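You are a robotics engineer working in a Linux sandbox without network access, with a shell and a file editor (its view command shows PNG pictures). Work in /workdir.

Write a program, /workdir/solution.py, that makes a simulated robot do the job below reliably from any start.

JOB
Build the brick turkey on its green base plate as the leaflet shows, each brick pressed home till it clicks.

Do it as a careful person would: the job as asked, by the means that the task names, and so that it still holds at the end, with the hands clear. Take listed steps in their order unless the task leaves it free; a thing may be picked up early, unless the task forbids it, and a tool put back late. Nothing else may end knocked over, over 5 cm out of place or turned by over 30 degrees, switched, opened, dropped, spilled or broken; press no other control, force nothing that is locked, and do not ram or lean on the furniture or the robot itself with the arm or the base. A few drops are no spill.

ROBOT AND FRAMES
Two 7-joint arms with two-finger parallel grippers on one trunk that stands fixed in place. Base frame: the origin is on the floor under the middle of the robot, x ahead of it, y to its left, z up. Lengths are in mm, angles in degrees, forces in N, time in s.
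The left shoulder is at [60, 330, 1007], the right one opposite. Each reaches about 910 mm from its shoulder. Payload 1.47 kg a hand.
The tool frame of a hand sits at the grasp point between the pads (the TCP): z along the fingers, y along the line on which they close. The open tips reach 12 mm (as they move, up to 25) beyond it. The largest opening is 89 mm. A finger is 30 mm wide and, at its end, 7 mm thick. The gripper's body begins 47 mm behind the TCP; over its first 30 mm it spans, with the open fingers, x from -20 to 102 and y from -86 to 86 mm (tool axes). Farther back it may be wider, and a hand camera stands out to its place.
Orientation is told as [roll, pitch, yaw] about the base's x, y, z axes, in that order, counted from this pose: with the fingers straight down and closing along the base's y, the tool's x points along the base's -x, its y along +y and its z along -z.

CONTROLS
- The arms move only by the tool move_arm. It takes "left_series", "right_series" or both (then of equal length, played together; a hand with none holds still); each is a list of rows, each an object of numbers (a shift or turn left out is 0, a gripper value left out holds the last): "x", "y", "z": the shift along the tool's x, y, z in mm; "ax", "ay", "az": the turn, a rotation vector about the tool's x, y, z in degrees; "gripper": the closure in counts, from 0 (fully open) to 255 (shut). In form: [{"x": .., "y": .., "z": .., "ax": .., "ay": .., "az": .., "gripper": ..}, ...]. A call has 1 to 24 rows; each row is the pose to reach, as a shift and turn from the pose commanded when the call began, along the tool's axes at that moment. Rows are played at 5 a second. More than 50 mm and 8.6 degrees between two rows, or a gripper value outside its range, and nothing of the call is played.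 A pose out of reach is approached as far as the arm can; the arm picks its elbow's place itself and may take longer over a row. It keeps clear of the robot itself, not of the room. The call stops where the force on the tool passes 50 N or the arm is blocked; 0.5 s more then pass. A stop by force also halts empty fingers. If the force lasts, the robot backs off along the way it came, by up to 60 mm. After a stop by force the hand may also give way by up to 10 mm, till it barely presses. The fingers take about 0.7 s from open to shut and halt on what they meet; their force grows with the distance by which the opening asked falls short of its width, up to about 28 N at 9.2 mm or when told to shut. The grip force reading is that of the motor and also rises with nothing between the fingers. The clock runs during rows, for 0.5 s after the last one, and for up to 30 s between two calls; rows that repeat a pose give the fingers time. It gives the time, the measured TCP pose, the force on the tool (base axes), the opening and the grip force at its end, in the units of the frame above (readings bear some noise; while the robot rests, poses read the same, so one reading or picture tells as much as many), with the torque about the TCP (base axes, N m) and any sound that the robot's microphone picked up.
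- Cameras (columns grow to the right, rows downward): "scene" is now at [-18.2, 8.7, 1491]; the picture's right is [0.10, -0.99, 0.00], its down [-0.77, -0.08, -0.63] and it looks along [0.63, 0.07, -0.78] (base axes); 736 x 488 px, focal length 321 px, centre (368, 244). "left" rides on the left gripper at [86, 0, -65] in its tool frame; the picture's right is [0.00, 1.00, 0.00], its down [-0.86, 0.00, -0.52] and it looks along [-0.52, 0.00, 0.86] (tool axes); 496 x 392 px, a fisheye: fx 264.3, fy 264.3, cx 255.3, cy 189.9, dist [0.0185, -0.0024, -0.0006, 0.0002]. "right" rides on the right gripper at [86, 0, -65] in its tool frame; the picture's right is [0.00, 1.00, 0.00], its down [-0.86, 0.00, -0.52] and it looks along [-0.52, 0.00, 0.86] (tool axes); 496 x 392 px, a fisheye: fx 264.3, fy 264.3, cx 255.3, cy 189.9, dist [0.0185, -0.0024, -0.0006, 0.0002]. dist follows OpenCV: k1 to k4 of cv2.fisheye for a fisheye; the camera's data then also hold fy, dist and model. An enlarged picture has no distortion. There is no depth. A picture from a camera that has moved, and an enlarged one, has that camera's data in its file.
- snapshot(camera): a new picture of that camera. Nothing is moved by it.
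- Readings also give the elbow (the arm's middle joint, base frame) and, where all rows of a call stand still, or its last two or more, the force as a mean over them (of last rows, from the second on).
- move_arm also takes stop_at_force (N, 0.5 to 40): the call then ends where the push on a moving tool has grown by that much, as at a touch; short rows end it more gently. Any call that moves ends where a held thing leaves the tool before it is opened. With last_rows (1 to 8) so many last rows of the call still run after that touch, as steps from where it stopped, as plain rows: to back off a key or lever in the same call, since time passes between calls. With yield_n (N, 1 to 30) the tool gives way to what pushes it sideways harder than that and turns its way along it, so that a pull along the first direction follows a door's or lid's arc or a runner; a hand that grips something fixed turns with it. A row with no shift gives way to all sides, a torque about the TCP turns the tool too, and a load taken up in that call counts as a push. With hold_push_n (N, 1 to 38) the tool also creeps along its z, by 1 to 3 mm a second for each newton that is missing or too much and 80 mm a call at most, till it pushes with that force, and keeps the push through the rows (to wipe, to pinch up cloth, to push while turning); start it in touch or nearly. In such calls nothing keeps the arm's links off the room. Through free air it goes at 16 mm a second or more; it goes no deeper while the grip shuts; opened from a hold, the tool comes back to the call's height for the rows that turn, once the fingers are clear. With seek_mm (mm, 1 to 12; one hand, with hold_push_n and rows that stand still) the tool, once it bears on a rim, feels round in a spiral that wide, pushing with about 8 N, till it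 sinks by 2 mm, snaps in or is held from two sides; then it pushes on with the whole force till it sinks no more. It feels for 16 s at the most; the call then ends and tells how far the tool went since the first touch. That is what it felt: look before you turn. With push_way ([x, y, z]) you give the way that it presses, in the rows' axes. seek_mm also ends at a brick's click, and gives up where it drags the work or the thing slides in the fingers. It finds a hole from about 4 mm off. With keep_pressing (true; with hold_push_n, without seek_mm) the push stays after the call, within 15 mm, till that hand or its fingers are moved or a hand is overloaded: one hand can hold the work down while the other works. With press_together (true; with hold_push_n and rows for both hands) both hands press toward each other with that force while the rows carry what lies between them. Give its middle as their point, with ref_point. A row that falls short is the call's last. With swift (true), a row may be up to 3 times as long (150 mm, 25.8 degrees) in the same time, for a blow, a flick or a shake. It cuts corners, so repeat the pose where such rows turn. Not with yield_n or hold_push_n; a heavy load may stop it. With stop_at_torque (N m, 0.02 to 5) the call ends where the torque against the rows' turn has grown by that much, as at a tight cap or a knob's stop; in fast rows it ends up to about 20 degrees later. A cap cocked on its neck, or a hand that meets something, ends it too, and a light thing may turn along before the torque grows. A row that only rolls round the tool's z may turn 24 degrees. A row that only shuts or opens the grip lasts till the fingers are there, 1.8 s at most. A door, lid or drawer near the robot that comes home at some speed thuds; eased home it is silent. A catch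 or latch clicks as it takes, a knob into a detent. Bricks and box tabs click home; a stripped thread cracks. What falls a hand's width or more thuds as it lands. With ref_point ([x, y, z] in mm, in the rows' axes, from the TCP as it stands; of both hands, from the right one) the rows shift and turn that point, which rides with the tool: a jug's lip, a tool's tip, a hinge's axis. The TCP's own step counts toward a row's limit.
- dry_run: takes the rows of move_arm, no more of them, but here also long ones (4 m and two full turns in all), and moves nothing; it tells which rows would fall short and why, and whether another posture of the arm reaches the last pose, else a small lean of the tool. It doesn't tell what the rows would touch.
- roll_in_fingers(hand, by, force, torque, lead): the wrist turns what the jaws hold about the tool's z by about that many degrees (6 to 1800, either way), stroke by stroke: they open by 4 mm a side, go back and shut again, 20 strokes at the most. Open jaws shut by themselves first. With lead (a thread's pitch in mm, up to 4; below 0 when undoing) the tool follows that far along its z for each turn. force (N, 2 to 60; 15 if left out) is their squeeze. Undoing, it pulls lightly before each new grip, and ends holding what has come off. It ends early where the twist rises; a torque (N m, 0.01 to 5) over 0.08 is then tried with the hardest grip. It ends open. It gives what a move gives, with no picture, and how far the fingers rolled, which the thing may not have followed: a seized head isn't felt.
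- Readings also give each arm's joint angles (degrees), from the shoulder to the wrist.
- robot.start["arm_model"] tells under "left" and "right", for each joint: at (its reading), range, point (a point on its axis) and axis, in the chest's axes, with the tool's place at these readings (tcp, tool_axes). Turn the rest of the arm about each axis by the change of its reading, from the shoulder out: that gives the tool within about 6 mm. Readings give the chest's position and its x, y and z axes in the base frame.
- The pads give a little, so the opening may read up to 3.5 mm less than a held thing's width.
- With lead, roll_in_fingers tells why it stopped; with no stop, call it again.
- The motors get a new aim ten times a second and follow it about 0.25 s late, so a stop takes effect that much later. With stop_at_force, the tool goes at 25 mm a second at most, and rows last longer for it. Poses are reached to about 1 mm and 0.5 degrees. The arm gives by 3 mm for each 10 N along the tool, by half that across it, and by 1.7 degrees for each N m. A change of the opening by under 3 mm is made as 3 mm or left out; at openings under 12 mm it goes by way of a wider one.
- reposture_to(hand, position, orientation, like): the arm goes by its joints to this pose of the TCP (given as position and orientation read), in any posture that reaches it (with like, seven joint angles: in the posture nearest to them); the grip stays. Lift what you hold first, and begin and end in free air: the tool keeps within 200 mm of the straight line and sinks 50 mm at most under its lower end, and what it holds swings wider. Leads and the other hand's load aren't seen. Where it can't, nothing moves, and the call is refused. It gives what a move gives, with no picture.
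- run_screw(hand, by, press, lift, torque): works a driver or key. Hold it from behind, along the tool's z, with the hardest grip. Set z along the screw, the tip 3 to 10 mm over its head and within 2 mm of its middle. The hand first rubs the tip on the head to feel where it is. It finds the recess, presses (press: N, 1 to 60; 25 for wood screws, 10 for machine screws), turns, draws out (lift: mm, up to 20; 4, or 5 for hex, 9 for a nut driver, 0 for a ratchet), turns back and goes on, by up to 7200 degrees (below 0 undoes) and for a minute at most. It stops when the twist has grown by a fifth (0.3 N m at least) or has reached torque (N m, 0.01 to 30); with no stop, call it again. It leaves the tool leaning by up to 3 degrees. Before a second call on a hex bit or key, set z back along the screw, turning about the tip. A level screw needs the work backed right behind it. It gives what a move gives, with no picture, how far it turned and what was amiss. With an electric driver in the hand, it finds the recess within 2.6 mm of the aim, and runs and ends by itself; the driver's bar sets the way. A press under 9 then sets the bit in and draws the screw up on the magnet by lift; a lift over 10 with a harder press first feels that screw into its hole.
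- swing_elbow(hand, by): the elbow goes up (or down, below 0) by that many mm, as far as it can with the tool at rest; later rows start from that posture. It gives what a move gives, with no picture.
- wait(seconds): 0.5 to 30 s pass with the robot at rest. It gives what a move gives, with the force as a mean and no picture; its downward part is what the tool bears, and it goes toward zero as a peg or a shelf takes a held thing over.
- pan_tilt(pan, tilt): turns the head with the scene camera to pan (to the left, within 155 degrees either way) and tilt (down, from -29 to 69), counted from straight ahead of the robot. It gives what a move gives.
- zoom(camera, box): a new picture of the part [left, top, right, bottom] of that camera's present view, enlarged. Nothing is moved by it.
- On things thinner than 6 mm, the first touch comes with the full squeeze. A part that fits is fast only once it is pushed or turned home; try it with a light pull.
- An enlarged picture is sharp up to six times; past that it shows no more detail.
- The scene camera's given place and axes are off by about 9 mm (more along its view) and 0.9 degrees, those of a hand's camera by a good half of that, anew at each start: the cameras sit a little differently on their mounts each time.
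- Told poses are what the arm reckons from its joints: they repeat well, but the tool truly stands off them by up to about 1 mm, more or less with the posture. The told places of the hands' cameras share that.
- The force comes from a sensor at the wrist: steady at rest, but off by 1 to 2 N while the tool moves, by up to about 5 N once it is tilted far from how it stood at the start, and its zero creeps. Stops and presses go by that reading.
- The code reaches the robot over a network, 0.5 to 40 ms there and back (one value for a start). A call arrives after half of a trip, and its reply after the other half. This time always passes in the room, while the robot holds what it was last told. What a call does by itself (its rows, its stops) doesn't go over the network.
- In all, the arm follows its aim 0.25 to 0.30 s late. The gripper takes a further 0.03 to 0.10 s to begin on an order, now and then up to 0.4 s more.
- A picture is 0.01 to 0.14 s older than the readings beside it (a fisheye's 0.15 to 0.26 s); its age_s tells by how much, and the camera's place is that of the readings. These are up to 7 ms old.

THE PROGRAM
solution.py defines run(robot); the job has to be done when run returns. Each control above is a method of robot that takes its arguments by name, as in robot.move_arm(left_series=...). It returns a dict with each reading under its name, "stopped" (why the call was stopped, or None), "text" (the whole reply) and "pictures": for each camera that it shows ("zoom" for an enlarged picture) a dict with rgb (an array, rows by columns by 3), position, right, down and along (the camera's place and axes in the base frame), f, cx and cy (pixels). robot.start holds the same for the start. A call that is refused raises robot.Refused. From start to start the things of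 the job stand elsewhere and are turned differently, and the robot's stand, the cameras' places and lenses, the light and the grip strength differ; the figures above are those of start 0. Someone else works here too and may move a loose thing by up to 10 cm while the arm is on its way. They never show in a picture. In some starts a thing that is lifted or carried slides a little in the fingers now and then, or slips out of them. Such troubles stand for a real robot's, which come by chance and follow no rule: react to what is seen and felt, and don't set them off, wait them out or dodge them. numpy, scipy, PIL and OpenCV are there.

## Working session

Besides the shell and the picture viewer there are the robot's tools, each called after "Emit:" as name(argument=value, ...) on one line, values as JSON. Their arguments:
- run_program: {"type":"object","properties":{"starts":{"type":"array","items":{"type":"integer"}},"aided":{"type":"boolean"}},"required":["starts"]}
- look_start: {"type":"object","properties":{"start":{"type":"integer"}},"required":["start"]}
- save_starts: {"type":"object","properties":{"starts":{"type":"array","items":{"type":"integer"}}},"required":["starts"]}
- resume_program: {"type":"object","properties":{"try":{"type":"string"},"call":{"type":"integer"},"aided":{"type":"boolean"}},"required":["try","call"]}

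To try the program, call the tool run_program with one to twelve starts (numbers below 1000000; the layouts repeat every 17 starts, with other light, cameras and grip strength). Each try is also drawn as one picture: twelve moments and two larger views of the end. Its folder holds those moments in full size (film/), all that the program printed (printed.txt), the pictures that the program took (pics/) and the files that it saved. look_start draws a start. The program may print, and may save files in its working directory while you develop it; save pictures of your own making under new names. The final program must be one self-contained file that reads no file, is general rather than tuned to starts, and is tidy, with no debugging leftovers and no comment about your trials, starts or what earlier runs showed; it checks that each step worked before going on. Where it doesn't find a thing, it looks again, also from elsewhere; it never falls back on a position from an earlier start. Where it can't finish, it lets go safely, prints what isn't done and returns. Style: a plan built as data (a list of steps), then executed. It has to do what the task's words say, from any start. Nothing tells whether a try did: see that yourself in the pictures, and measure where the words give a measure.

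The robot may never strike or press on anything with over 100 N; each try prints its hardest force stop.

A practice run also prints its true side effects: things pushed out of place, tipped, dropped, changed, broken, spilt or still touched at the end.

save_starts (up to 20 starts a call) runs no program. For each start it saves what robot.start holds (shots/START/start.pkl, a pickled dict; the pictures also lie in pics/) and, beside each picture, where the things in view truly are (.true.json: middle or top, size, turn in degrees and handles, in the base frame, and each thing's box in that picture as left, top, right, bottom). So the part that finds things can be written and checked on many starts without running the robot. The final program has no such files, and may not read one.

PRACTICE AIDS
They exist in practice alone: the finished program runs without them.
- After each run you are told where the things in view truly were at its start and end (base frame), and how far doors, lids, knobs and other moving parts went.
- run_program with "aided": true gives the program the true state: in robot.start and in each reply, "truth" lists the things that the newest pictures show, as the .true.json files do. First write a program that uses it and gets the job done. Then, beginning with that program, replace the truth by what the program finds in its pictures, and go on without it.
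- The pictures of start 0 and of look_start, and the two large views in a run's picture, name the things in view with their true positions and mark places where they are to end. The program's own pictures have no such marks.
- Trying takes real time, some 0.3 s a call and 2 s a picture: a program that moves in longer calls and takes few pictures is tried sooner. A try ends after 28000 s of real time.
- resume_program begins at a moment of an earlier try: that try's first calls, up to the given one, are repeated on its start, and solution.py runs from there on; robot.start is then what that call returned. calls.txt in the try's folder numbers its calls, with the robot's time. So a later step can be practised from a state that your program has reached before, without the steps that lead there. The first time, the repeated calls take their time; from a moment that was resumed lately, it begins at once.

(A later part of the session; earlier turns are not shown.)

```bash
cd /workdir && sed -n 1,420p solution.py
```

```text
"""Builds the brick turkey of the leaflet on its green base plate.

Lengths are in mm, angles in degrees, forces in N, and poses are 4 x 4 matrices in the base frame.
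"""
from collections import Counter
from contextlib import suppress
from dataclasses import dataclass
from functools import cache, cached_property
from itertools import product

import cv2
import numpy as np
from numpy.linalg import inv, norm
from scipy.linalg import eigvalsh
from scipy.optimize import least_squares
from scipy.spatial import ConvexHull
from scipy.spatial.distance import cdist
from scipy.spatial.transform import Rotation

PITCH, PLAY = 16.0, 0.3
BRICK_H, PLATE_H, SLOPE_LIP = 19.2, 6.4, 6.8
STUD_H, STUD_R, HOLE_R = 4.15, 4.6, 2.9
WALL, TUBE_R = 3.0, 6.55
TABLE_GUESS, MAT_THICKNESS = 750.0, 8.0
UP = np.array([0.0, 0.0, 1.0])


# ---------------------------------------------------------------- poses

def pose(position=(0, 0, 0), yaw=0.0, tilt=(0, 0, 0)):
    """A 4 x 4 pose: turned by yaw about z, then by the rotation vector tilt (degrees)."""
    matrix = np.eye(4)
    turn = Rotation.from_rotvec(tilt, degrees=True) * Rotation.from_euler("z", yaw, degrees=True)
    matrix[:3, :3] = turn.as_matrix()
    matrix[:3, 3] = position
    return matrix


def apply(frame, points):
    return np.asarray(points) @ frame[:3, :3].T + frame[:3, 3]


def nudged(frame, change):
    """The frame shifted by change[:3] and turned about its origin by change[3:], in outer axes."""
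    result = pose(tilt=change[3:]) @ frame
    result[:3, 3] = frame[:3, 3] + change[:3]
    return result


def raised(frame, height):
    return pose((0, 0, height)) @ frame


def difference(frame, reference):
    """The change that nudges reference into frame."""
    turn = Rotation.from_matrix(frame[:3, :3] @ reference[:3, :3].T).as_rotvec(degrees=True)
    return np.r_[frame[:3, 3] - reference[:3, 3], turn]


def yaw_of(frame):
    return np.degrees(np.arctan2(frame[1, 0] - frame[0, 1], frame[0, 0] + frame[1, 1]))


def tilt_of(frame):
    return np.degrees(np.arccos(np.clip(frame[2, 2], -1, 1)))


def levelled(frame, height):
    return pose((*frame[:2, 3], height), yaw_of(frame))


def wrapped(angle):
    return (angle + 180) % 360 - 180


def heading(angle):
    return np.array([np.cos(np.radians(angle)), np.sin(np.radians(angle))])


# ---------------------------------------------------------------- shapes

class Solid:
    """A convex body."""

    def __init__(self, corners):
        self.corners = np.array(corners, float)
        self.planes = np.unique(ConvexHull(self.corners).equations.round(6), axis=0)

    @classmethod
    def box(cls, xs, ys, zs):
        return cls(list(product(xs, ys, zs)))

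    def distance(self, points):
        """About how far the points lie outside; negative inside."""
        return (points @ self.planes[:, :3].T + self.planes[:, 3]).max(axis=1)

    def hides(self, points, eye):
        """Whether the sight lines from the points to the eye pass through the body."""
        start = points @ self.planes[:, :3].T + self.planes[:, 3] + 0.15
        rate = (eye - points) @ self.planes[:, :3].T
        crossing = -start / np.where(abs(rate) < 1e-9, 1e-9, rate)
        enter = np.where(rate < 0, crossing, 0).max(axis=1).clip(0)
        leave = np.where(rate >= 0, crossing, 1).min(axis=1)
        return enter < leave


class Kind:
    """A kind of brick. Its origin is the middle of its underside, x runs along its length,
    and a slope falls toward +x."""

    def __init__(self, name, colour, length, width, height, form="box"):
        self.name, self.colour, self.height, self.form = name, colour, height, form
        self.half = np.array([length, width]) * PITCH / 2 - PLAY
        self.radius = self.half[0] if form == "round" else float(np.hypot(*self.half))
        self.period = 360 if form == "slope" else 90 if length == width else 180
        cells = [(np.arange(n) - (n - 1) / 2) * PITCH for n in (length, width)]
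        self.studs = np.array([c for c in product(*cells) if form != "slope" or c[0] < 0])
        x, y = self.half
        if form == "round":
            outline = [(*(x * heading(a)), 0) for a in range(0, 360, 10)]
            depth = (0, 0, height)
        else:
            roof = [(x, SLOPE_LIP), (0, height)] if form == "slope" else [(x, height)]
            outline = [(a, -y, b) for a, b in [(-x, height), (-x, 0), (x, 0)] + roof]
            depth = (0, 2 * y, 0)
        outline, depth = np.array(outline, float), np.array(depth, float)
        self.body = Solid(np.r_[outline, outline + depth])
        tops = [(*(stud + STUD_R * heading(a)), height + STUD_H) for stud in self.studs for a in range(0, 360, 90)]
        points = np.r_[self.body.corners, tops]
        self.hull = points[ConvexHull(points).vertices]
        edges = self._body_edges(outline, depth)
        rims = self._rims(self.studs, height + STUD_H, UP, STUD_R, HOLE_R)
        tubes = product(*[(row[1:] + row[:-1]) / 2 for row in cells])
        underside = self._rims(tubes, 0, -UP, TUBE_R, STUD_R)
        underside += [(point * np.r_[1 - WALL / self.half, 0], *rest) for point, *rest in edges if point[2] == 0]
        self.points, self.tangents, *self.faces = np.array(edges + rims + underside).transpose(1, 0, 2)
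        self.detail = np.arange(len(self.points)) >= len(edges)
        self.surface = self.points[:len(edges + rims)]

    @staticmethod
    def _body_edges(outline, depth):
        """Points along the edges of a prism, each with its direction and its two faces' normals."""
        axis = depth / norm(depth)
        sides = np.roll(outline, -1, axis=0) - outline
        normals = np.cross(sides, axis) / norm(sides, axis=1)[:, None]
        normals *= np.sign(normals[0] @ (outline[0] - outline.mean(axis=0)))
        edges = []
        for i, (corner, side, normal) in enumerate(zip(outline, sides, normals)):
            for start, line, other in ((corner, side, -axis), (corner + depth, side, axis),
                                       (corner, depth, normals[i - 1])):
                count = max(1, round(norm(line) / 2))
                edges += [(start + line * (k + 0.5) / count, line / norm(line), normal, other)
                          for k in range(count)]
        return edges

    @staticmethod
    def _rims(centres, level, normal, outer, inner):
        """The same for the ends of hollow studs or tubes."""
        rims = []
        for centre, (radius, facing, count) in product(centres, ((outer, 1, 12), (inner, -1, 8))):
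            for angle in np.arange(count) * 360 / count:
                out = np.r_[heading(angle), 0]
                rims.append((np.r_[centre, level] + radius * out, np.cross(UP, out), normal, facing * out))
        return rims

    def distinct(self, tilts):
        """Those of the tilts that no symmetry of the brick turns into one another. A round brick
        may have rolled on from there."""
        tilts = [t for t in tilts if np.degrees(np.arctan2(t[1], t[0])).round() % 360 < self.period]
        rolls = (22, 45, 67) if self.form == "round" else ()
        return tilts + [apply(pose(yaw=roll), t) for t, roll in product(tilts, rolls) if 45 < norm(t) < 180]

    def facing(self, eye):
        """Which edge points show as an edge from this eye: creases that face it, and outlines.
        Studs and tubes don't, at a grazing angle."""
        sight = eye - self.points
        a, b = ((sight * normal).sum(axis=1) > 0 for normal in self.faces)
        crease = (self.faces[0] * self.faces[1]).sum(axis=1) < 0.9
        return np.where(crease, a | b, a ^ b) & ~(self.detail & (abs(sight[:, 2]) < 0.3 * norm(sight, axis=1)))

    def hides(self, points, eye):
        hidden = self.body.hides(points, eye)
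        for level in (self.height + STUD_H, self.height + STUD_H / 2):
            share = (level - points[:, 2]) / (eye[2] - points[:, 2])
            through = points[:, :2] + share[:, None] * (eye[:2] - points[:, :2])
            near = cdist(through, self.studs).min(axis=1) < STUD_R + 0.3
            hidden |= near & (share > 1e-3) & (share < 1)
        return hidden


BASE = Kind("green base plate", "green", 8, 6, PLATE_H)
ORANGE_PLATE = Kind("orange 2x4 plate", "orange", 4, 2, PLATE_H)
ORANGE_4 = Kind("orange 2x4 brick", "orange", 4, 2, BRICK_H)
BROWN_4 = Kind("brown 2x4 brick", "brown", 4, 2, BRICK_H)
BROWN_2 = Kind("brown 2x2 brick", "brown", 2, 2, BRICK_H)
RED_3 = Kind("red 2x3 brick", "red", 3, 2, BRICK_H)
RED_2 = Kind("red 2x2 brick", "red", 2, 2, BRICK_H)
YELLOW_4 = Kind("yellow 2x4 brick", "yellow", 4, 2, BRICK_H)
YELLOW_SLOPE = Kind("yellow sloped brick", "yellow", 2, 2, BRICK_H, "slope")
YELLOW_PLATE = Kind("yellow 2x3 plate", "yellow", 3, 2, PLATE_H)
BLACK_ROUND = Kind("black round brick", "black", 2, 2, BRICK_H, "round")


# ---------------------------------------------------------------- the plan

@dataclass(frozen=True)
class Step:
    """One brick of the leaflet. The base plate's x runs along its length and its y toward the tail."""
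    number: int                     # the leaflet's step
    kind: Kind
    centre: tuple                   # in studs from the middle of the plate
    level: float                    # of its underside, above the plate
    turn: float = 0
    hand_turns: tuple = (0, 180)    # the ways that the hand may stand over the plate
    hand_shift: tuple = (0, 0)      # off the brick's middle: over its support, and clear of its neighbours
    away: tuple = (0, 0)            # the side on which it comes down clear of its neighbours
    force: float = 28.0             # less where it would lever the tail off, or a thin plate would slide

    @property
    def place(self):
        return pose((*(PITCH * np.array(self.centre)), BASE.height + self.level), self.turn)

    def __str__(self):
        return f"step {self.number} ({self.kind.name})"


FRONT = (90,)
PLAN = [
    Step(2, ORANGE_PLATE, (0, -2), 0),
    Step(3, BROWN_4, (0, 0), 0, hand_turns=FRONT, away=(0, 1)),
    Step(3, BROWN_4, (0, 2), 0, hand_turns=(90, 270), away=(0, 1)),
    Step(4, RED_3, (-1.5, 2), BRICK_H, hand_shift=(5, 0)),
    Step(4, RED_3, (1.5, 2), BRICK_H, hand_shift=(-5, 0), away=(1, 0)),
    Step(5, BROWN_4, (0, 0), BRICK_H, hand_turns=FRONT, hand_shift=(0, -3), away=(0, -1)),
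    Step(6, ORANGE_4, (-2, 2), 2 * BRICK_H, hand_shift=(6, 0)),
    Step(6, ORANGE_4, (2, 2), 2 * BRICK_H, hand_shift=(-6, 0), away=(1, 0)),
    Step(7, YELLOW_4, (0, 2), 3 * BRICK_H),
    Step(7, YELLOW_SLOPE, (-3, 2), 3 * BRICK_H, turn=180, hand_shift=(-2, 0), away=(-1, 0), force=19),
    Step(7, YELLOW_SLOPE, (3, 2), 3 * BRICK_H, hand_shift=(2, 0), away=(1, 0), force=19),
    Step(8, RED_2, (0, 0), 2 * BRICK_H, hand_turns=FRONT, hand_shift=(0, -5), away=(0, -1)),
    Step(9, YELLOW_PLATE, (0, -0.5), 3 * BRICK_H, turn=90, hand_turns=FRONT, hand_shift=(0, 6), away=(0, -1),
         force=17),
    Step(10, BROWN_2, (0, 0), 3 * BRICK_H + PLATE_H, hand_turns=FRONT, hand_shift=(0, -3), away=(0, -1)),
    Step(11, BLACK_ROUND, (0, 0), 4 * BRICK_H + PLATE_H, hand_turns=FRONT),
]


# ---------------------------------------------------------------- pictures

EDGE_CONTRAST = 0.025


def camera_frame(picture):
    """The camera's told pose: x to the right, y down and z ahead."""
    frame = pose(picture["position"])
    axes = np.c_[picture["right"], picture["down"], picture["along"]]
    frame[:3, :3] = Rotation.from_matrix(axes).as_matrix()
    return frame


class View:
    """An undistorted picture with its camera, whose told pose is put right by correction."""

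    def __init__(self, picture, correction=np.eye(4)):
        self.told = camera_frame(picture)
        self.frame = self.told @ correction
        self.focal = picture["f"]
        self.centre = np.array([picture["cx"], picture["cy"]]) - 0.5
        self.rgb = picture["rgb"].astype(np.float32)
        self.size = np.array(self.rgb.shape[1::-1])
        smooth = cv2.GaussianBlur(self.rgb, (0, 0), 0.7)
        self.slopes = [cv2.Sobel(smooth, cv2.CV_32F, *d, scale=1 / 8) for d in ((1, 0), (0, 1))]
        self.level = cv2.GaussianBlur(norm(self.rgb, axis=2), (0, 0), 4) + 25

    @property
    def eye(self):
        return self.frame[:3, 3]

    def project(self, points, frame=None):
        local = apply(inv(self.frame if frame is None else frame), points)
        return self.centre + self.focal * local[..., :2] / np.maximum(local[..., 2:], 1)

    def contains(self, pixels, margin=3):
        return ((pixels > margin) & (pixels < self.size - 1 - margin)).all(axis=-1)

    def scale(self, point):
        """Pixels to the mm at this point."""
        return self.focal / max(1, (point - self.eye) @ self.frame[:3, 2])

    def edges_across(self, pixels, normals, reach):
        """The edges that lines through the pixels cross: their offsets and their strengths (0..1)."""
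        steps = np.arange(-np.ceil(reach) - 1, np.ceil(reach) + 2)
        line = (pixels[:, None] + steps[:, None] * normals[:, None]).astype(np.float32)
        dx, dy = (cv2.remap(slope, line, None, cv2.INTER_LINEAR) for slope in self.slopes)
        nx, ny = normals.T[:, :, None, None]
        across, along = norm(dx * nx + dy * ny, axis=2), norm(dx * ny - dy * nx, axis=2)
        before, here, after = across[:, :-2], across[:, 1:-1], across[:, 2:]
        peak = (here > before) & (here >= after)
        offsets = steps[1:-1] + peak * 0.5 * (after - before) / np.maximum(2 * here - before - after, 1e-6)
        level = cv2.remap(self.level, pixels[:, None].astype(np.float32), None, cv2.INTER_LINEAR,
                          borderMode=cv2.BORDER_REPLICATE)
        contrast = (peak * (here - 1.5 * along[:, 1:-1]).clip(0) / level) ** 2
        return offsets, contrast / (contrast + EDGE_CONTRAST ** 2)


def hidden_by(shapes, points, eye):
    """Which points lie behind one of the shapes, each a (shape, pose)."""
    hidden = np.zeros(len(points), bool)
    for shape, place in shapes:
        back = inv(place)
        hidden |= shape.hides(apply(back, points), apply(back, eye))
    return hidden


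class Outline:
    """The edges that a view should show of a rigid group of parts, each a (kind, pose in the group)."""

    def __init__(self, view, parts, frame, blinds=()):
        """blinds are (shape, pose in the base frame) of other things that may be in the way."""
        self.view = view
        columns = []
        for kind, place in parts:
            facing = kind.facing(apply(inv(frame @ place), view.eye))
            columns.append((apply(place, kind.points[facing]), kind.tangents[facing] @ place[:3, :3].T,
                            kind.detail[facing]))
        columns = [np.concatenate(column) for column in zip(*columns)]
        points = apply(frame, columns[0])
        in_front = ~hidden_by([(kind, frame @ place) for kind, place in parts], points, view.eye)
        exposed = in_front & ~hidden_by(blinds, points, view.eye)
        shown = exposed & view.contains(view.project(points))
        self.in_view = shown.sum() > max(0.9 * exposed.sum(), 0.5 * in_front.sum())
        self.points, self.tangents, self.detail = (column[shown] for column in columns)

    def match(self, frame, blur, which=slice(None)):
        """For each point: its pixel and normal, the offset of the picture's edge, and a weight."""
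        points = self.points[which]
        pixels = self.view.project(apply(frame, points))
        ahead = self.view.project(apply(frame, points + 0.1 * self.tangents[which])) - pixels
        normals = ahead[:, ::-1] * [1, -1] / np.maximum(norm(ahead, axis=1), 1e-9)[:, None]
        offsets, strengths = self.view.edges_across(pixels, normals, 2.5 * blur)
        chances = strengths * np.exp(-0.5 * (offsets / blur) ** 2)
        total = chances.sum(axis=1)
        return pixels, normals, (chances * offsets).sum(axis=1) / (total + 1e-9), total / (total + 0.25)

    def fit(self, frame, prior, spread, blurs):
        """Draws the pose onto the picture's edges, from coarse to fine (blurs, in mm), while it
        is held to the prior with the given spread in each of its six coordinates."""
        scale = self.view.scale(frame[:3, 3])
        stiffness = np.diag(1 / np.square(spread))
        for blur in blurs:
            which = ~self.detail if blur > 1.3 else np.ones(len(self.points), bool)
            if which.sum() < 8:
                continue
            blur = max(blur * scale, 0.7)
            for _ in range(3):
                pixels, normals, offsets, weights = self.match(frame, blur, which)
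                moved = (self.view.project(apply(nudged(frame, 0.01 * d), self.points[which]))
                         for d in np.eye(6))
                rates = np.array([((m - pixels) * normals).sum(axis=1) / 0.01 for m in moved]).T
                weighted = rates.T * weights / blur ** 2
                pull = weighted @ offsets + stiffness @ difference(prior, frame)
                frame = nudged(frame, np.linalg.solve(weighted @ rates + stiffness, pull))
        return frame

    def support(self, frame, which=slice(None)):
        """The share of the edges that the picture bears out. It is little more than that in the
        worst direction, so that a few parallel lines don't pass for a brick."""
        if len(self.points[which]) < 8:
            return 0.0
        blur = max(0.3 * self.view.scale(frame[:3, 3]), 0.7)
        _, normals, _, weights = self.match(frame, blur, which)
        worst = eigvalsh((normals.T * weights) @ normals, normals.T @ normals + 1e-6 * np.eye(2))[0]
        return float(min(weights.mean(), worst + 0.15) / 0.8)


# ---------------------------------------------------------------- finding things

# Ranges of hue, saturation and brightness, with the mat taken as white.
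COLOURS = {
    "green": ((100, 170), (0.35, 1.0), (0.15, 2.0)),
    "red": ((-15, 12), (0.55, 1.0), (0.20, 2.0)),
    "orange": ((13, 31), (0.73, 1.0), (0.33, 2.0)),
    "yellow": ((32, 55), (0.68, 1.0), (0.33, 2.0)),
    "brown": ((5, 36), (0.16, 0.73), (0.10, 0.52)),
    "black": ((-60, 300), (0.00, 0.33), (0.00, 0.3)),
    "white": ((-60, 300), (0.00, 0.13), (0.62, 2.0)),
}
SURELY_SEEN, CLEARLY_SEEN, FAIRLY_SEEN, BARELY_SEEN = 0.85, 0.68, 0.64, 0.52
COARSE, MEDIUM, FINE = (3, 2, 1.4), (1, 0.6), (0.4, 0.3)


def corners_of(parts, frame):
    return np.concatenate([apply(frame @ place, kind.hull) for kind, place in parts])


class Sighting:
    """A group of parts fitted to a view, starting from a guess that is good to a few mm."""

    def __init__(self, view, parts, guess, spread, blinds=()):
        self.view, self.parts = view, parts
        outline = Outline(view, parts, guess, blinds)
        fits = [outline.fit(guess, guess, spread, blurs) for blurs in (COARSE + MEDIUM, MEDIUM)]
        rough = max(fits, key=outline.support)
        self.outline = Outline(view, parts, rough, blinds)
        self.frame = self.outline.fit(rough, guess, spread, FINE)
        self.support = self.outline.support(self.frame)
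        self.body_support = self.outline.support(self.frame, ~self.outline.detail)

    @property
    def evidence(self):
        """Grows with the length of the edges that the picture bears out, less those it doesn't."""
        return len(self.outline.points) * (self.support - 0.5)

    @property
    def corners(self):
        return corners_of(self.parts, self.frame)

    def steadied(self, expected, tilt_limit, height_limit=0.0):
        """The pose fitted anew with the expected tilt and height, as far as they lie within these
        limits of what was seen: a picture tells them less well than the rest."""
```

Emit:
run_program(starts=[133,134,135,136,137,138,139,140,141,142,143,144])

```text
start 133: the program ran to its end; ended at 525 s after 340 calls; force stops 0; side effects: none; picture: runs/045_start133/film.png
truly, at the start (base frame, mm): green base plate middle [585.0, 81.0, 753.0], turned -98.0 degrees; orange two-by-four building plate middle [560.0, 339.0, 753.0], turned 77.0 degrees; brown two-by-four brick middle [432.0, 18.0, 760.0], turned -57.0 degrees; brown two-by-four brick middle [464.0, -337.0, 757.0], turned 175.0 degrees; red two-by-three brick middle [592.0, -131.0, 760.0], turned 54.0 degrees; red two-by-three brick middle [661.0, 371.0, 760.0], turned -170.0 degrees; brown two-by-four brick middle [545.0, -46.0, 760.0], turned -81.0 degrees; orange two-by-four brick middle [459.0, -196.0, 760.0], turned 99.0 degrees; orange two-by-four brick middle [507.0, 311.0, 760.0], turned 88.0 degrees; yellow two-by-four brick middle [568.0, 544.0, 752.0], turned -50.0 degrees; yellow two-by-two sloped brick middle [480.0, 242.0, 760.0], turned -174.0 degrees; yellow two-by-two sloped brick middle [582.0, 263.0, 760.0], turned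 86.0 degrees; red two-by-two brick middle [425.0, 537.0, 752.0], turned 170.0 degrees; yellow two-by-three building plate middle [492.0, 442.0, 753.0], turned 27.0 degrees; brown two-by-two brick middle [574.0, 204.0, 760.0], turned 90.0 degrees; black round brick middle [506.0, 193.0, 760.0], turned 179.0 degrees
truly, at the end (base frame, mm): green base plate middle [545.0, 78.0, 753.0], turned -96.0 degrees; orange two-by-four building plate middle [576.0, 75.0, 760.0], turned 84.0 degrees; brown two-by-four brick middle [513.0, 81.0, 766.0], turned -96.0 degrees; brown two-by-four brick middle [545.0, 78.0, 785.0], turned 84.0 degrees; red two-by-three brick middle [511.0, 57.0, 785.0], turned 84.0 degrees; red two-by-three brick middle [515.0, 105.0, 785.0], turned -96.0 degrees; brown two-by-four brick middle [545.0, 78.0, 766.0], turned -96.0 degrees; orange two-by-four brick middle [510.0, 49.0, 805.0], turned 84.0 degrees; orange two-by-four brick middle [516.0, 113.0, 805.0], turned 84.0 degrees; yellow two-by-four brick middle [513.0, 81.0, 824.0], turned -96.0 degrees; yellow two-by-two sloped brick middle [518.0, 129.0, 824.0], turned 85.0 degrees; yellow two-by-two sloped brick middle [508.0, 33.0, 824.0], turned -96.0 degrees; red two-by-two brick middle [545.0, 78.0, 805.0], turned 174.0 degrees; yellow two-by-three building plate middle [553.0, 77.0, 817.0], turned -6.0 degrees; brown two-by-two brick middle [545.0, 78.0, 830.0], turned 84.0 degrees; black round brick middle [545.0, 78.0, 849.0], turned 84.0 degrees
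The turkey is built.

start 134: the program ran to its end; ended at 698 s after 424 calls; force stops 0; side effects: none; picture: runs/045_start134/film.png
truly, at the start (base frame, mm): green base plate middle [729.0, 89.0, 753.0], turned -20.0 degrees; orange two-by-four building plate middle [607.0, 299.0, 753.0], turned -15.0 degrees; brown two-by-four brick middle [589.0, 8.0, 760.0], turned 151.0 degrees; brown two-by-four brick middle [660.0, -266.0, 760.0], turned -175.0 degrees; red two-by-three brick middle [665.0, -198.0, 760.0], turned 89.0 degrees; red two-by-three brick middle [688.0, 298.0, 760.0], turned 77.0 degrees; brown two-by-four brick middle [701.0, -45.0, 760.0], turned -106.0 degrees; orange two-by-four brick middle [579.0, -180.0, 760.0], turned -84.0 degrees; orange two-by-four brick middle [809.0, 336.0, 760.0], turned 41.0 degrees; yellow two-by-four brick middle [644.0, 411.0, 760.0], turned 159.0 degrees; yellow two-by-two sloped brick middle [562.0, 73.0, 760.0], turned -158.0 degrees; yellow two-by-two sloped brick middle [568.0, 468.0, 760.0], turned -109.0 degrees; red two-by-two brick middle [765.0, 490.0, 756.0], turned -174.0 degrees; yellow two-by-three building plate middle [795.0, 430.0, 753.0], turned 146.0 degrees; brown two-by-two brick middle [741.0, 206.0, 760.0], turned 90.0 degrees; black round brick middle [673.0, 226.0, 760.0], turned -92.0 degrees
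truly, at the end (base frame, mm): green base plate middle [617.0, 8.0, 753.0], turned -7.0 degrees; orange two-by-four building plate middle [621.0, 40.0, 760.0], turned -7.0 degrees; brown two-by-four brick middle [617.0, 8.0, 766.0], turned 173.0 degrees; brown two-by-four brick middle [617.0, 9.0, 785.0], turned 173.0 degrees; red two-by-three brick middle [589.0, -20.0, 785.0], turned -7.0 degrees; red two-by-three brick middle [637.0, -26.0, 785.0], turned -7.0 degrees; brown two-by-four brick middle [613.0, -23.0, 766.0], turned 173.0 degrees; orange two-by-four brick middle [645.0, -27.0, 805.0], turned 173.0 degrees; orange two-by-four brick middle [581.0, -19.0, 804.0], turned -7.0 degrees; yellow two-by-four brick middle [613.0, -23.0, 824.0], turned 173.0 degrees; yellow two-by-two sloped brick middle [565.0, -17.0, 824.0], turned 173.0 degrees; yellow two-by-two sloped brick middle [660.0, -29.0, 824.0], turned -7.0 degrees; red two-by-two brick middle [617.0, 9.0, 805.0], turned -97.0 degrees; yellow two-by-three building plate middle [618.0, 16.0, 817.0], turned 83.0 degrees; brown two-by-two brick middle [617.0, 9.0, 830.0], turned 83.0 degrees; black round brick middle [617.0, 9.0, 849.0], turned -97.0 degrees
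The turkey is built.

start 135: the program ran to its end; ended at 667 s after 414 calls; force stops 0; side effects: none; picture: runs/045_start135/film.png
truly, at the start (base frame, mm): green base plate middle [636.0, 110.0, 753.0], turned -24.0 degrees; orange two-by-four building plate middle [502.0, 387.0, 753.0], turned 156.0 degrees; brown two-by-four brick middle [509.0, -42.0, 760.0], turned -93.0 degrees; brown two-by-four brick middle [665.0, -196.0, 760.0], turned -110.0 degrees; red two-by-three brick middle [648.0, -90.0, 760.0], turned 135.0 degrees; red two-by-three brick middle [666.0, 385.0, 760.0], turned 9.0 degrees; brown two-by-four brick middle [576.0, -11.0, 760.0], turned 32.0 degrees; orange two-by-four brick middle [498.0, -282.0, 760.0], turned 42.0 degrees; orange two-by-four brick middle [743.0, 313.0, 760.0], turned -32.0 degrees; yellow two-by-four brick middle [519.0, 586.0, 752.0], turned 159.0 degrees; yellow two-by-two sloped brick middle [490.0, 65.0, 760.0], turned -145.0 degrees; yellow two-by-two sloped brick middle [648.0, 308.0, 760.0], turned 91.0 degrees; red two-by-two brick middle [643.0, 588.0, 752.0], turned -106.0 degrees; yellow two-by-three building plate middle [489.0, 481.0, 753.0], turned 103.0 degrees; brown two-by-two brick middle [647.0, 239.0, 760.0], turned 89.0 degrees; black round brick middle [579.0, 261.0, 760.0], turned -93.0 degrees
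truly, at the end (base frame, mm): green base plate middle [580.0, 26.0, 753.0], turned -21.0 degrees; orange two-by-four building plate middle [592.0, 56.0, 760.0], turned 159.0 degrees; brown two-by-four brick middle [580.0, 26.0, 766.0], turned -21.0 degrees; brown two-by-four brick middle [580.0, 26.0, 785.0], turned -21.0 degrees; red two-by-three brick middle [591.0, -12.0, 785.0], turned 159.0 degrees; red two-by-three brick middle [546.0, 5.0, 785.0], turned -21.0 degrees; brown two-by-four brick middle [569.0, -3.0, 766.0], turned -21.0 degrees; orange two-by-four brick middle [599.0, -15.0, 805.0], turned -21.0 degrees; orange two-by-four brick middle [539.0, 8.0, 804.0], turned -21.0 degrees; yellow two-by-four brick middle [569.0, -3.0, 824.0], turned 159.0 degrees; yellow two-by-two sloped brick middle [524.0, 14.0, 824.0], turned 159.0 degrees; yellow two-by-two sloped brick middle [613.0, -21.0, 824.0], turned -21.0 degrees; red two-by-two brick middle [580.0, 26.0, 805.0], turned -111.0 degrees; yellow two-by-three building plate middle [583.0, 34.0, 817.0], turned 69.0 degrees; brown two-by-two brick middle [581.0, 26.0, 830.0], turned 69.0 degrees; black round brick middle [581.0, 26.0, 849.0], turned -111.0 degrees
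step 2 (orange 2x4 plate): the base plate was moved
The turkey is built.

start 136: the program ran to its end; ended at 587 s after 367 calls; force stops 0; side effects: none; picture: runs/045_start136/film.png
truly, at the start (base frame, mm): green base plate middle [669.0, 33.0, 753.0], turned -61.0 degrees; orange two-by-four building plate middle [463.0, 248.0, 753.0], turned 171.0 degrees; brown two-by-four brick middle [479.0, 48.0, 760.0], turned -170.0 degrees; brown two-by-four brick middle [654.0, -365.0, 760.0], turned 112.0 degrees; red two-by-three brick middle [670.0, -214.0, 760.0], turned 42.0 degrees; red two-by-three brick middle [702.0, 209.0, 760.0], turned -106.0 degrees; brown two-by-four brick middle [547.0, -69.0, 760.0], turned -49.0 degrees; orange two-by-four brick middle [495.0, -211.0, 760.0], turned -11.0 degrees; orange two-by-four brick middle [583.0, 275.0, 760.0], turned 108.0 degrees; yellow two-by-four brick middle [480.0, 435.0, 758.0], turned -30.0 degrees; yellow two-by-two sloped brick middle [458.0, -26.0, 760.0], turned 26.0 degrees; yellow two-by-two sloped brick middle [743.0, 275.0, 760.0], turned -7.0 degrees; red two-by-two brick middle [589.0, 468.0, 752.0], turned -26.0 degrees; yellow two-by-three building plate middle [720.0, 438.0, 751.0], turned -59.0 degrees; brown two-by-two brick middle [623.0, 172.0, 760.0], turned -18.0 degrees; black round brick middle [573.0, 176.0, 760.0], turned -92.0 degrees
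truly, at the end (base frame, mm): green base plate middle [595.0, 20.0, 753.0], turned -53.0 degrees; orange two-by-four building plate middle [621.0, 40.0, 760.0], turned 127.0 degrees; brown two-by-four brick middle [595.0, 20.0, 785.0], turned 127.0 degrees; brown two-by-four brick middle [570.0, 1.0, 766.0], turned 127.0 degrees; red two-by-three brick middle [584.0, -18.0, 785.0], turned 127.0 degrees; red two-by-three brick middle [555.0, 20.0, 785.0], turned -53.0 degrees; brown two-by-four brick middle [595.0, 20.0, 766.0], turned -53.0 degrees; orange two-by-four brick middle [589.0, -24.0, 805.0], turned -53.0 degrees; orange two-by-four brick middle [550.0, 27.0, 804.0], turned 127.0 degrees; yellow two-by-four brick middle [570.0, 1.0, 824.0], turned -53.0 degrees; yellow two-by-two sloped brick middle [541.0, 39.0, 824.0], turned 127.0 degrees; yellow two-by-two sloped brick middle [599.0, -37.0, 824.0], turned -53.0 degrees; red two-by-two brick middle [595.0, 20.0, 805.0], turned -53.0 degrees; yellow two-by-three building plate middle [602.0, 25.0, 817.0], turned 37.0 degrees; brown two-by-two brick middle [595.0, 20.0, 830.0], turned 37.0 degrees; black round brick middle [596.0, 20.0, 849.0], turned -143.0 degrees
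The turkey is built.

start 137: the program ran to its end; ended at 577 s after 368 calls; force stops 0; side effects: none; picture: runs/045_start137/film.png
truly, at the start (base frame, mm): green base plate middle [721.0, 75.0, 753.0], turned 104.0 degrees; orange two-by-four building plate middle [559.0, 377.0, 753.0], turned 89.0 degrees; brown two-by-four brick middle [498.0, 129.0, 759.0], turned 137.0 degrees; brown two-by-four brick middle [615.0, -291.0, 757.0], turned 117.0 degrees; red two-by-three brick middle [577.0, -131.0, 760.0], turned 106.0 degrees; red two-by-three brick middle [710.0, 404.0, 760.0], turned -168.0 degrees; brown two-by-four brick middle [625.0, -25.0, 760.0], turned 93.0 degrees; orange two-by-four brick middle [707.0, -108.0, 760.0], turned 145.0 degrees; orange two-by-four brick middle [624.0, 362.0, 760.0], turned 88.0 degrees; yellow two-by-four brick middle [748.0, 488.0, 760.0], turned -3.0 degrees; yellow two-by-two sloped brick middle [494.0, 245.0, 756.0], turned -1.0 degrees; yellow two-by-two sloped brick middle [783.0, 308.0, 760.0], turned -118.0 degrees; red two-by-two brick middle [692.0, 575.0, 752.0], turned -82.0 degrees; yellow two-by-three building plate middle [539.0, 513.0, 753.0], turned -136.0 degrees; brown two-by-two brick middle [691.0, 256.0, 760.0], turned 90.0 degrees; black round brick middle [641.0, 264.0, 760.0], turned 42.0 degrees
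truly, at the end (base frame, mm): green base plate middle [600.0, 14.0, 753.0], turned 98.0 degrees; orange two-by-four building plate middle [632.0, 18.0, 760.0], turned 98.0 degrees; brown two-by-four brick middle [600.0, 14.0, 766.0], turned 98.0 degrees; brown two-by-four brick middle [600.0, 14.0, 785.0], turned 98.0 degrees; red two-by-three brick middle [571.0, -14.0, 785.0], turned 98.0 degrees; red two-by-three brick middle [565.0, 33.0, 785.0], turned 98.0 degrees; brown two-by-four brick middle [568.0, 9.0, 766.0], turned 98.0 degrees; orange two-by-four brick middle [573.0, -22.0, 805.0], turned 98.0 degrees; orange two-by-four brick middle [564.0, 41.0, 804.0], turned 98.0 degrees; yellow two-by-four brick middle [568.0, 10.0, 824.0], turned -82.0 degrees; yellow two-by-two sloped brick middle [575.0, -38.0, 824.0], turned -82.0 degrees; yellow two-by-two sloped brick middle [562.0, 57.0, 824.0], turned 98.0 degrees; red two-by-two brick middle [600.0, 14.0, 804.0], turned -172.0 degrees; yellow two-by-three building plate middle [608.0, 15.0, 817.0], turned -172.0 degrees; brown two-by-two brick middle [600.0, 14.0, 830.0], turned 98.0 degrees; black round brick middle [600.0, 14.0, 849.0], turned 8.0 degrees
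The turkey is built.

start 138: the program ran to its end; ended at 510 s after 334 calls; force stops 0; side effects: none; picture: runs/045_start138/film.png
truly, at the start (base frame, mm): green base plate middle [634.0, -4.0, 753.0], turned 148.0 degrees; orange two-by-four building plate middle [459.0, 227.0, 753.0], turned 89.0 degrees; brown two-by-four brick middle [413.0, -189.0, 760.0], turned 99.0 degrees; brown two-by-four brick middle [608.0, -395.0, 760.0], turned 94.0 degrees; red two-by-three brick middle [550.0, -253.0, 760.0], turned 80.0 degrees; red two-by-three brick middle [609.0, 263.0, 760.0], turned 94.0 degrees; brown two-by-four brick middle [584.0, -145.0, 760.0], turned 65.0 degrees; orange two-by-four brick middle [623.0, -299.0, 760.0], turned -159.0 degrees; orange two-by-four brick middle [540.0, 199.0, 760.0], turned -81.0 degrees; yellow two-by-four brick middle [444.0, 451.0, 752.0], turned 32.0 degrees; yellow two-by-two sloped brick middle [410.0, 80.0, 760.0], turned 32.0 degrees; yellow two-by-two sloped brick middle [649.0, 195.0, 760.0], turned -134.0 degrees; red two-by-two brick middle [520.0, 312.0, 760.0], turned -158.0 degrees; yellow two-by-three building plate middle [664.0, 338.0, 753.0], turned -30.0 degrees; brown two-by-two brick middle [591.0, 106.0, 760.0], turned 90.0 degrees; black round brick middle [515.0, 95.0, 760.0], turned 148.0 degrees
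truly, at the end (base frame, mm): green base plate middle [589.0, 0.0, 753.0], turned 149.0 degrees; orange two-by-four building plate middle [605.0, 28.0, 760.0], turned 149.0 degrees; brown two-by-four brick middle [572.0, -27.0, 766.0], turned 149.0 degrees; brown two-by-four brick middle [589.0, 0.0, 766.0], turned 149.0 degrees; red two-by-three brick middle [593.0, -39.0, 785.0], turned 149.0 degrees; red two-by-three brick middle [552.0, -15.0, 785.0], turned 149.0 degrees; brown two-by-four brick middle [589.0, 0.0, 785.0], turned 149.0 degrees; orange two-by-four brick middle [545.0, -11.0, 804.0], turned -31.0 degrees; orange two-by-four brick middle [600.0, -44.0, 805.0], turned 149.0 degrees; yellow two-by-four brick middle [572.0, -27.0, 824.0], turned -31.0 degrees; yellow two-by-two sloped brick middle [613.0, -52.0, 824.0], turned -31.0 degrees; yellow two-by-two sloped brick middle [531.0, -2.0, 824.0], turned 149.0 degrees; red two-by-two brick middle [589.0, 0.0, 805.0], turned -121.0 degrees; yellow two-by-three building plate middle [593.0, 7.0, 817.0], turned 59.0 degrees; brown two-by-two brick middle [589.0, 0.0, 830.0], turned 59.0 degrees; black round brick middle [589.0, 0.0, 849.0], turned 149.0 degrees
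The turkey is built.

start 139: the program ran to its end; ended at 521 s after 340 calls; force stops 0; side effects: none; picture: runs/045_start139/film.png
truly, at the start (base frame, mm): green base plate middle [599.0, -30.0, 753.0], turned -133.0 degrees; orange two-by-four building plate middle [439.0, 244.0, 753.0], turned -105.0 degrees; brown two-by-four brick middle [415.0, -65.0, 760.0], turned 108.0 degrees; brown two-by-four brick middle [564.0, -363.0, 760.0], turned 23.0 degrees; red two-by-three brick middle [599.0, -207.0, 760.0], turned 165.0 degrees; red two-by-three brick middle [610.0, 178.0, 760.0], turned -58.0 degrees; brown two-by-four brick middle [560.0, -145.0, 760.0], turned -172.0 degrees; orange two-by-four brick middle [632.0, -287.0, 760.0], turned -166.0 degrees; orange two-by-four brick middle [410.0, 330.0, 760.0], turned -164.0 degrees; yellow two-by-four brick middle [542.0, 329.0, 760.0], turned -58.0 degrees; yellow two-by-two sloped brick middle [414.0, 38.0, 760.0], turned -5.0 degrees; yellow two-by-two sloped brick middle [655.0, 252.0, 760.0], turned 40.0 degrees; red two-by-two brick middle [616.0, 357.0, 760.0], turned -103.0 degrees; yellow two-by-three building plate middle [465.0, 420.0, 745.0], turned 84.0 degrees; brown two-by-two brick middle [614.0, 114.0, 760.0], turned 119.0 degrees; black round brick middle [523.0, 99.0, 760.0], turned 143.0 degrees
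truly, at the end (base frame, mm): green base plate middle [596.0, -25.0, 753.0], turned -133.0 degrees; orange two-by-four building plate middle [620.0, -46.0, 760.0], turned -133.0 degrees; brown two-by-four brick middle [573.0, -3.0, 766.0], turned 47.0 degrees; brown two-by-four brick middle [596.0, -25.0, 785.0], turned 47.0 degrees; red two-by-three brick middle [589.0, 15.0, 785.0], turned -133.0 degrees; red two-by-three brick middle [557.0, -21.0, 785.0], turned -133.0 degrees; brown two-by-four brick middle [596.0, -25.0, 766.0], turned -133.0 degrees; orange two-by-four brick middle [551.0, -27.0, 804.0], turned -133.0 degrees; orange two-by-four brick middle [595.0, 20.0, 805.0], turned -133.0 degrees; yellow two-by-four brick middle [573.0, -3.0, 824.0], turned -133.0 degrees; yellow two-by-two sloped brick middle [540.0, -38.0, 824.0], turned -133.0 degrees; yellow two-by-two sloped brick middle [606.0, 32.0, 824.0], turned 47.0 degrees; red two-by-two brick middle [597.0, -25.0, 804.0], turned -133.0 degrees; yellow two-by-three building plate middle [602.0, -30.0, 817.0], turned -43.0 degrees; brown two-by-two brick middle [597.0, -25.0, 830.0], turned 47.0 degrees; black round brick middle [597.0, -25.0, 849.0], turned 47.0 degrees
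The turkey is built.

start 140: the program ran to its end; ended at 633 s after 407 calls; force stops 0; side effects: none; picture: runs/045_start140/film.png
truly, at the start (base frame, mm): green base plate middle [629.0, -100.0, 753.0], turned 149.0 degrees; orange two-by-four building plate middle [759.0, 131.0, 753.0], turned -7.0 degrees; brown two-by-four brick middle [536.0, -239.0, 760.0], turned 23.0 degrees; brown two-by-four brick middle [588.0, -409.0, 760.0], turned -138.0 degrees; red two-by-three brick middle [515.0, -350.0, 760.0], turned 58.0 degrees; red two-by-three brick middle [726.0, 200.0, 760.0], turned 67.0 degrees; brown two-by-four brick middle [699.0, -224.0, 760.0], turned 167.0 degrees; orange two-by-four brick middle [724.0, -317.0, 760.0], turned 143.0 degrees; orange two-by-four brick middle [624.0, 162.0, 760.0], turned 88.0 degrees; yellow two-by-four brick middle [566.0, 380.0, 752.0], turned 175.0 degrees; yellow two-by-two sloped brick middle [535.0, 39.0, 760.0], turned 119.0 degrees; yellow two-by-two sloped brick middle [525.0, 118.0, 760.0], turned -141.0 degrees; red two-by-two brick middle [671.0, 284.0, 760.0], turned 69.0 degrees; yellow two-by-three building plate middle [526.0, 295.0, 753.0], turned 148.0 degrees; brown two-by-two brick middle [691.0, 56.0, 760.0], turned 90.0 degrees; black round brick middle [596.0, 45.0, 760.0], turned 63.0 degrees
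truly, at the end (base frame, mm): green base plate middle [560.0, -59.0, 753.0], turned 151.0 degrees; orange two-by-four building plate middle [576.0, -31.0, 760.0], turned -29.0 degrees; brown two-by-four brick middle [544.0, -87.0, 766.0], turned -29.0 degrees; brown two-by-four brick middle [560.0, -59.0, 785.0], turned -29.0 degrees; red two-by-three brick middle [565.0, -98.0, 785.0], turned 151.0 degrees; red two-by-three brick middle [523.0, -75.0, 785.0], turned 151.0 degrees; brown two-by-four brick middle [560.0, -59.0, 766.0], turned 151.0 degrees; orange two-by-four brick middle [572.0, -102.0, 804.0], turned 151.0 degrees; orange two-by-four brick middle [517.0, -71.0, 804.0], turned 151.0 degrees; yellow two-by-four brick middle [544.0, -86.0, 824.0], turned 151.0 degrees; yellow two-by-two sloped brick middle [503.0, -63.0, 824.0], turned 151.0 degrees; yellow two-by-two sloped brick middle [586.0, -110.0, 824.0], turned -29.0 degrees; red two-by-two brick middle [560.0, -59.0, 805.0], turned 151.0 degrees; yellow two-by-three building plate middle [564.0, -52.0, 817.0], turned -119.0 degrees; brown two-by-two brick middle [560.0, -59.0, 830.0], turned 61.0 degrees; black round brick middle [560.0, -59.0, 849.0], turned 61.0 degrees
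The turkey is built.

start 141: the program ran to its end; ended at 568 s after 385 calls; force stops 0; side effects: none; picture: runs/045_start141/film.png
truly, at the start (base frame, mm): green base plate middle [516.0, -42.0, 753.0], turned -172.0 degrees; orange two-by-four building plate middle [626.0, 266.0, 753.0], turned 42.0 degrees; brown two-by-four brick middle [360.0, -195.0, 760.0], turned 29.0 degrees; brown two-by-four brick middle [417.0, -423.0, 760.0], turned -22.0 degrees; red two-by-three brick middle [499.0, -272.0, 760.0], turned -113.0 degrees; red two-by-three brick middle [362.0, 163.0, 760.0], turned 101.0 degrees; brown two-by-four brick middle [482.0, -150.0, 760.0], turned 110.0 degrees; orange two-by-four brick middle [375.0, -285.0, 760.0], turned -106.0 degrees; orange two-by-four brick middle [457.0, 208.0, 760.0], turned 88.0 degrees; yellow two-by-four brick middle [394.0, 350.0, 760.0], turned 89.0 degrees; yellow two-by-two sloped brick middle [346.0, 14.0, 760.0], turned 124.0 degrees; yellow two-by-two sloped brick middle [626.0, 160.0, 760.0], turned -81.0 degrees; red two-by-two brick middle [532.0, 352.0, 760.0], turned 10.0 degrees; yellow two-by-three building plate middle [522.0, 448.0, 745.0], turned -146.0 degrees; brown two-by-two brick middle [484.0, 98.0, 760.0], turned 90.0 degrees; black round brick middle [433.0, 81.0, 760.0], turned -75.0 degrees
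truly, at the end (base frame, mm): green base plate middle [514.0, -45.0, 753.0], turned -172.0 degrees; orange two-by-four building plate middle [518.0, -77.0, 760.0], turned 8.0 degrees; brown two-by-four brick middle [510.0, -14.0, 766.0], turned 8.0 degrees; brown two-by-four brick middle [514.0, -45.0, 785.0], turned 8.0 degrees; red two-by-three brick middle [534.0, -11.0, 785.0], turned -172.0 degrees; red two-by-three brick middle [486.0, -17.0, 785.0], turned -172.0 degrees; brown two-by-four brick middle [514.0, -45.0, 766.0], turned -172.0 degrees; orange two-by-four brick middle [478.0, -18.0, 805.0], turned 8.0 degrees; orange two-by-four brick middle [542.0, -10.0, 804.0], turned 8.0 degrees; yellow two-by-four brick middle [510.0, -14.0, 824.0], turned 8.0 degrees; yellow two-by-two sloped brick middle [558.0, -7.0, 824.0], turned 8.0 degrees; yellow two-by-two sloped brick middle [462.0, -20.0, 824.0], turned -172.0 degrees; red two-by-two brick middle [514.0, -45.0, 805.0], turned 8.0 degrees; yellow two-by-three building plate middle [515.0, -53.0, 817.0], turned 98.0 degrees; brown two-by-two brick middle [514.0, -46.0, 830.0], turned 8.0 degrees; black round brick middle [514.0, -46.0, 849.0], turned 7.0 degrees
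The turkey is built.

start 142: the program ran to its end; ended at 544 s after 372 calls; force stops 0; side effects: none; picture: runs/045_start142/film.png
truly, at the start (base frame, mm): green base plate middle [457.0, -39.0, 753.0], turned -98.0 degrees; orange two-by-four building plate middle [408.0, 155.0, 753.0], turned -94.0 degrees; brown two-by-four brick middle [386.0, -211.0, 760.0], turned -6.0 degrees; brown two-by-four brick middle [438.0, -427.0, 760.0], turned 10.0 degrees; red two-by-three brick middle [524.0, -317.0, 760.0], turned 28.0 degrees; red two-by-three brick middle [513.0, 151.0, 760.0], turned 41.0 degrees; brown two-by-four brick middle [494.0, -197.0, 760.0], turned 126.0 degrees; orange two-by-four brick middle [379.0, -315.0, 760.0], turned -103.0 degrees; orange two-by-four brick middle [590.0, 113.0, 760.0], turned 148.0 degrees; yellow two-by-four brick middle [566.0, 293.0, 760.0], turned 36.0 degrees; yellow two-by-two sloped brick middle [413.0, 88.0, 760.0], turned 85.0 degrees; yellow two-by-two sloped brick middle [630.0, 195.0, 760.0], turned 32.0 degrees; red two-by-two brick middle [516.0, 367.0, 752.0], turned -96.0 degrees; yellow two-by-three building plate middle [485.0, 282.0, 753.0], turned -41.0 degrees; brown two-by-two brick middle [572.0, 48.0, 760.0], turned 16.0 degrees; black round brick middle [482.0, 66.0, 760.0], turned -94.0 degrees
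truly, at the end (base frame, mm): green base plate middle [451.0, -38.0, 753.0], turned -97.0 degrees; orange two-by-four building plate middle [483.0, -42.0, 760.0], turned -97.0 degrees; brown two-by-four brick middle [451.0, -38.0, 766.0], turned 83.0 degrees; brown two-by-four brick middle [420.0, -34.0, 766.0], turned 83.0 degrees; red two-by-three brick middle [417.0, -58.0, 785.0], turned 83.0 degrees; red two-by-three brick middle [423.0, -10.0, 785.0], turned 83.0 degrees; brown two-by-four brick middle [451.0, -38.0, 785.0], turned 83.0 degrees; orange two-by-four brick middle [416.0, -66.0, 805.0], turned -97.0 degrees; orange two-by-four brick middle [424.0, -2.0, 805.0], turned -97.0 degrees; yellow two-by-four brick middle [420.0, -34.0, 824.0], turned 83.0 degrees; yellow two-by-two sloped brick middle [426.0, 14.0, 824.0], turned 83.0 degrees; yellow two-by-two sloped brick middle [414.0, -81.0, 824.0], turned -97.0 degrees; red two-by-two brick middle [451.0, -38.0, 805.0], turned 173.0 degrees; yellow two-by-three building plate middle [459.0, -39.0, 817.0], turned -7.0 degrees; brown two-by-two brick middle [451.0, -38.0, 830.0], turned -7.0 degrees; black round brick middle [451.0, -38.0, 849.0], turned -97.0 degrees
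step 3 (brown 2x4 brick): the brown 2x4 brick isn't where it was
The turkey is built.

start 143: the program ran to its end; ended at 578 s after 378 calls; force stops 0; side effects: none; picture: runs/045_start143/film.png
truly, at the start (base frame, mm): green base plate middle [564.0, -7.0, 753.0], turned -154.0 degrees; orange two-by-four building plate middle [509.0, 227.0, 753.0], turned 89.0 degrees; brown two-by-four brick middle [464.0, -157.0, 760.0], turned 160.0 degrees; brown two-by-four brick middle [554.0, -401.0, 760.0], turned -87.0 degrees; red two-by-three brick middle [629.0, -231.0, 760.0], turned 66.0 degrees; red two-by-three brick middle [661.0, 207.0, 760.0], turned 94.0 degrees; brown two-by-four brick middle [636.0, -154.0, 760.0], turned 64.0 degrees; orange two-by-four brick middle [483.0, -407.0, 760.0], turned -149.0 degrees; orange two-by-four brick middle [574.0, 212.0, 760.0], turned 88.0 degrees; yellow two-by-four brick middle [698.0, 370.0, 760.0], turned -110.0 degrees; yellow two-by-two sloped brick middle [442.0, 363.0, 756.0], turned 83.0 degrees; yellow two-by-two sloped brick middle [724.0, 175.0, 760.0], turned 160.0 degrees; red two-by-two brick middle [601.0, 420.0, 752.0], turned -6.0 degrees; yellow two-by-three building plate middle [707.0, 276.0, 753.0], turned 117.0 degrees; brown two-by-two brick middle [641.0, 106.0, 760.0], turned 90.0 degrees; black round brick middle [573.0, 126.0, 760.0], turned -92.0 degrees
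truly, at the end (base frame, mm): green base plate middle [561.0, -7.0, 753.0], turned -153.0 degrees; orange two-by-four building plate middle [576.0, -35.0, 760.0], turned 27.0 degrees; brown two-by-four brick middle [561.0, -7.0, 766.0], turned -153.0 degrees; brown two-by-four brick middle [546.0, 22.0, 766.0], turned 27.0 degrees; red two-by-three brick middle [525.0, 11.0, 785.0], turned 27.0 degrees; red two-by-three brick middle [568.0, 33.0, 785.0], turned 27.0 degrees; brown two-by-four brick middle [561.0, -7.0, 785.0], turned 27.0 degrees; orange two-by-four brick middle [518.0, 7.0, 805.0], turned -153.0 degrees; orange two-by-four brick middle [575.0, 37.0, 805.0], turned 27.0 degrees; yellow two-by-four brick middle [546.0, 22.0, 824.0], turned -153.0 degrees; yellow two-by-two sloped brick middle [504.0, 0.0, 824.0], turned -152.0 degrees; yellow two-by-two sloped brick middle [589.0, 44.0, 824.0], turned 27.0 degrees; red two-by-two brick middle [561.0, -7.0, 805.0], turned 27.0 degrees; yellow two-by-three building plate middle [565.0, -14.0, 817.0], turned 117.0 degrees; brown two-by-two brick middle [561.0, -7.0, 830.0], turned 28.0 degrees; black round brick middle [561.0, -7.0, 849.0], turned 118.0 degrees
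The turkey is built.

start 144: the program ran to its end; ended at 551 s after 356 calls; force stops 1, the hardest at 50 N; side effects: none; picture: runs/045_start144/film.png
truly, at the start (base frame, mm): green base plate middle [667.0, 95.0, 753.0], turned -95.0 degrees; orange two-by-four building plate middle [469.0, 407.0, 753.0], turned 154.0 degrees; brown two-by-four brick middle [496.0, 133.0, 760.0], turned -71.0 degrees; brown two-by-four brick middle [626.0, -251.0, 760.0], turned 85.0 degrees; red two-by-three brick middle [690.0, -178.0, 760.0], turned -50.0 degrees; red two-by-three brick middle [722.0, 285.0, 760.0], turned 62.0 degrees; brown two-by-four brick middle [611.0, -69.0, 760.0], turned -97.0 degrees; orange two-by-four brick middle [539.0, -139.0, 760.0], turned -64.0 degrees; orange two-by-four brick middle [561.0, 363.0, 760.0], turned 56.0 degrees; yellow two-by-four brick middle [705.0, 421.0, 760.0], turned 172.0 degrees; yellow two-by-two sloped brick middle [441.0, 218.0, 757.0], turned 144.0 degrees; yellow two-by-two sloped brick middle [659.0, 316.0, 760.0], turned -75.0 degrees; red two-by-two brick middle [700.0, 473.0, 760.0], turned -11.0 degrees; yellow two-by-three building plate middle [570.0, 490.0, 750.0], turned 93.0 degrees; brown two-by-two brick middle [641.0, 206.0, 760.0], turned 90.0 degrees; black round brick middle [540.0, -59.0, 760.0], turned -123.0 degrees
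truly, at the end (base frame, mm): green base plate middle [577.0, 55.0, 753.0], turned -86.0 degrees; orange two-by-four building plate middle [609.0, 57.0, 760.0], turned 94.0 degrees; brown two-by-four brick middle [545.0, 52.0, 766.0], turned -86.0 degrees; brown two-by-four brick middle [577.0, 55.0, 785.0], turned 94.0 degrees; red two-by-three brick middle [543.0, 76.0, 785.0], turned -86.0 degrees; red two-by-three brick middle [547.0, 28.0, 785.0], turned 94.0 degrees; brown two-by-four brick middle [577.0, 55.0, 766.0], turned -86.0 degrees; orange two-by-four brick middle [547.0, 20.0, 805.0], turned -86.0 degrees; orange two-by-four brick middle [543.0, 84.0, 804.0], turned 94.0 degrees; yellow two-by-four brick middle [545.0, 52.0, 824.0], turned 94.0 degrees; yellow two-by-two sloped brick middle [542.0, 100.0, 824.0], turned 94.0 degrees; yellow two-by-two sloped brick middle [549.0, 5.0, 824.0], turned -86.0 degrees; red two-by-two brick middle [577.0, 55.0, 805.0], turned 4.0 degrees; yellow two-by-three building plate middle [585.0, 55.0, 817.0], turned 4.0 degrees; brown two-by-two brick middle [577.0, 55.0, 830.0], turned 94.0 degrees; black round brick middle [578.0, 55.0, 849.0], turned 4.0 degrees
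The turkey is built.
```

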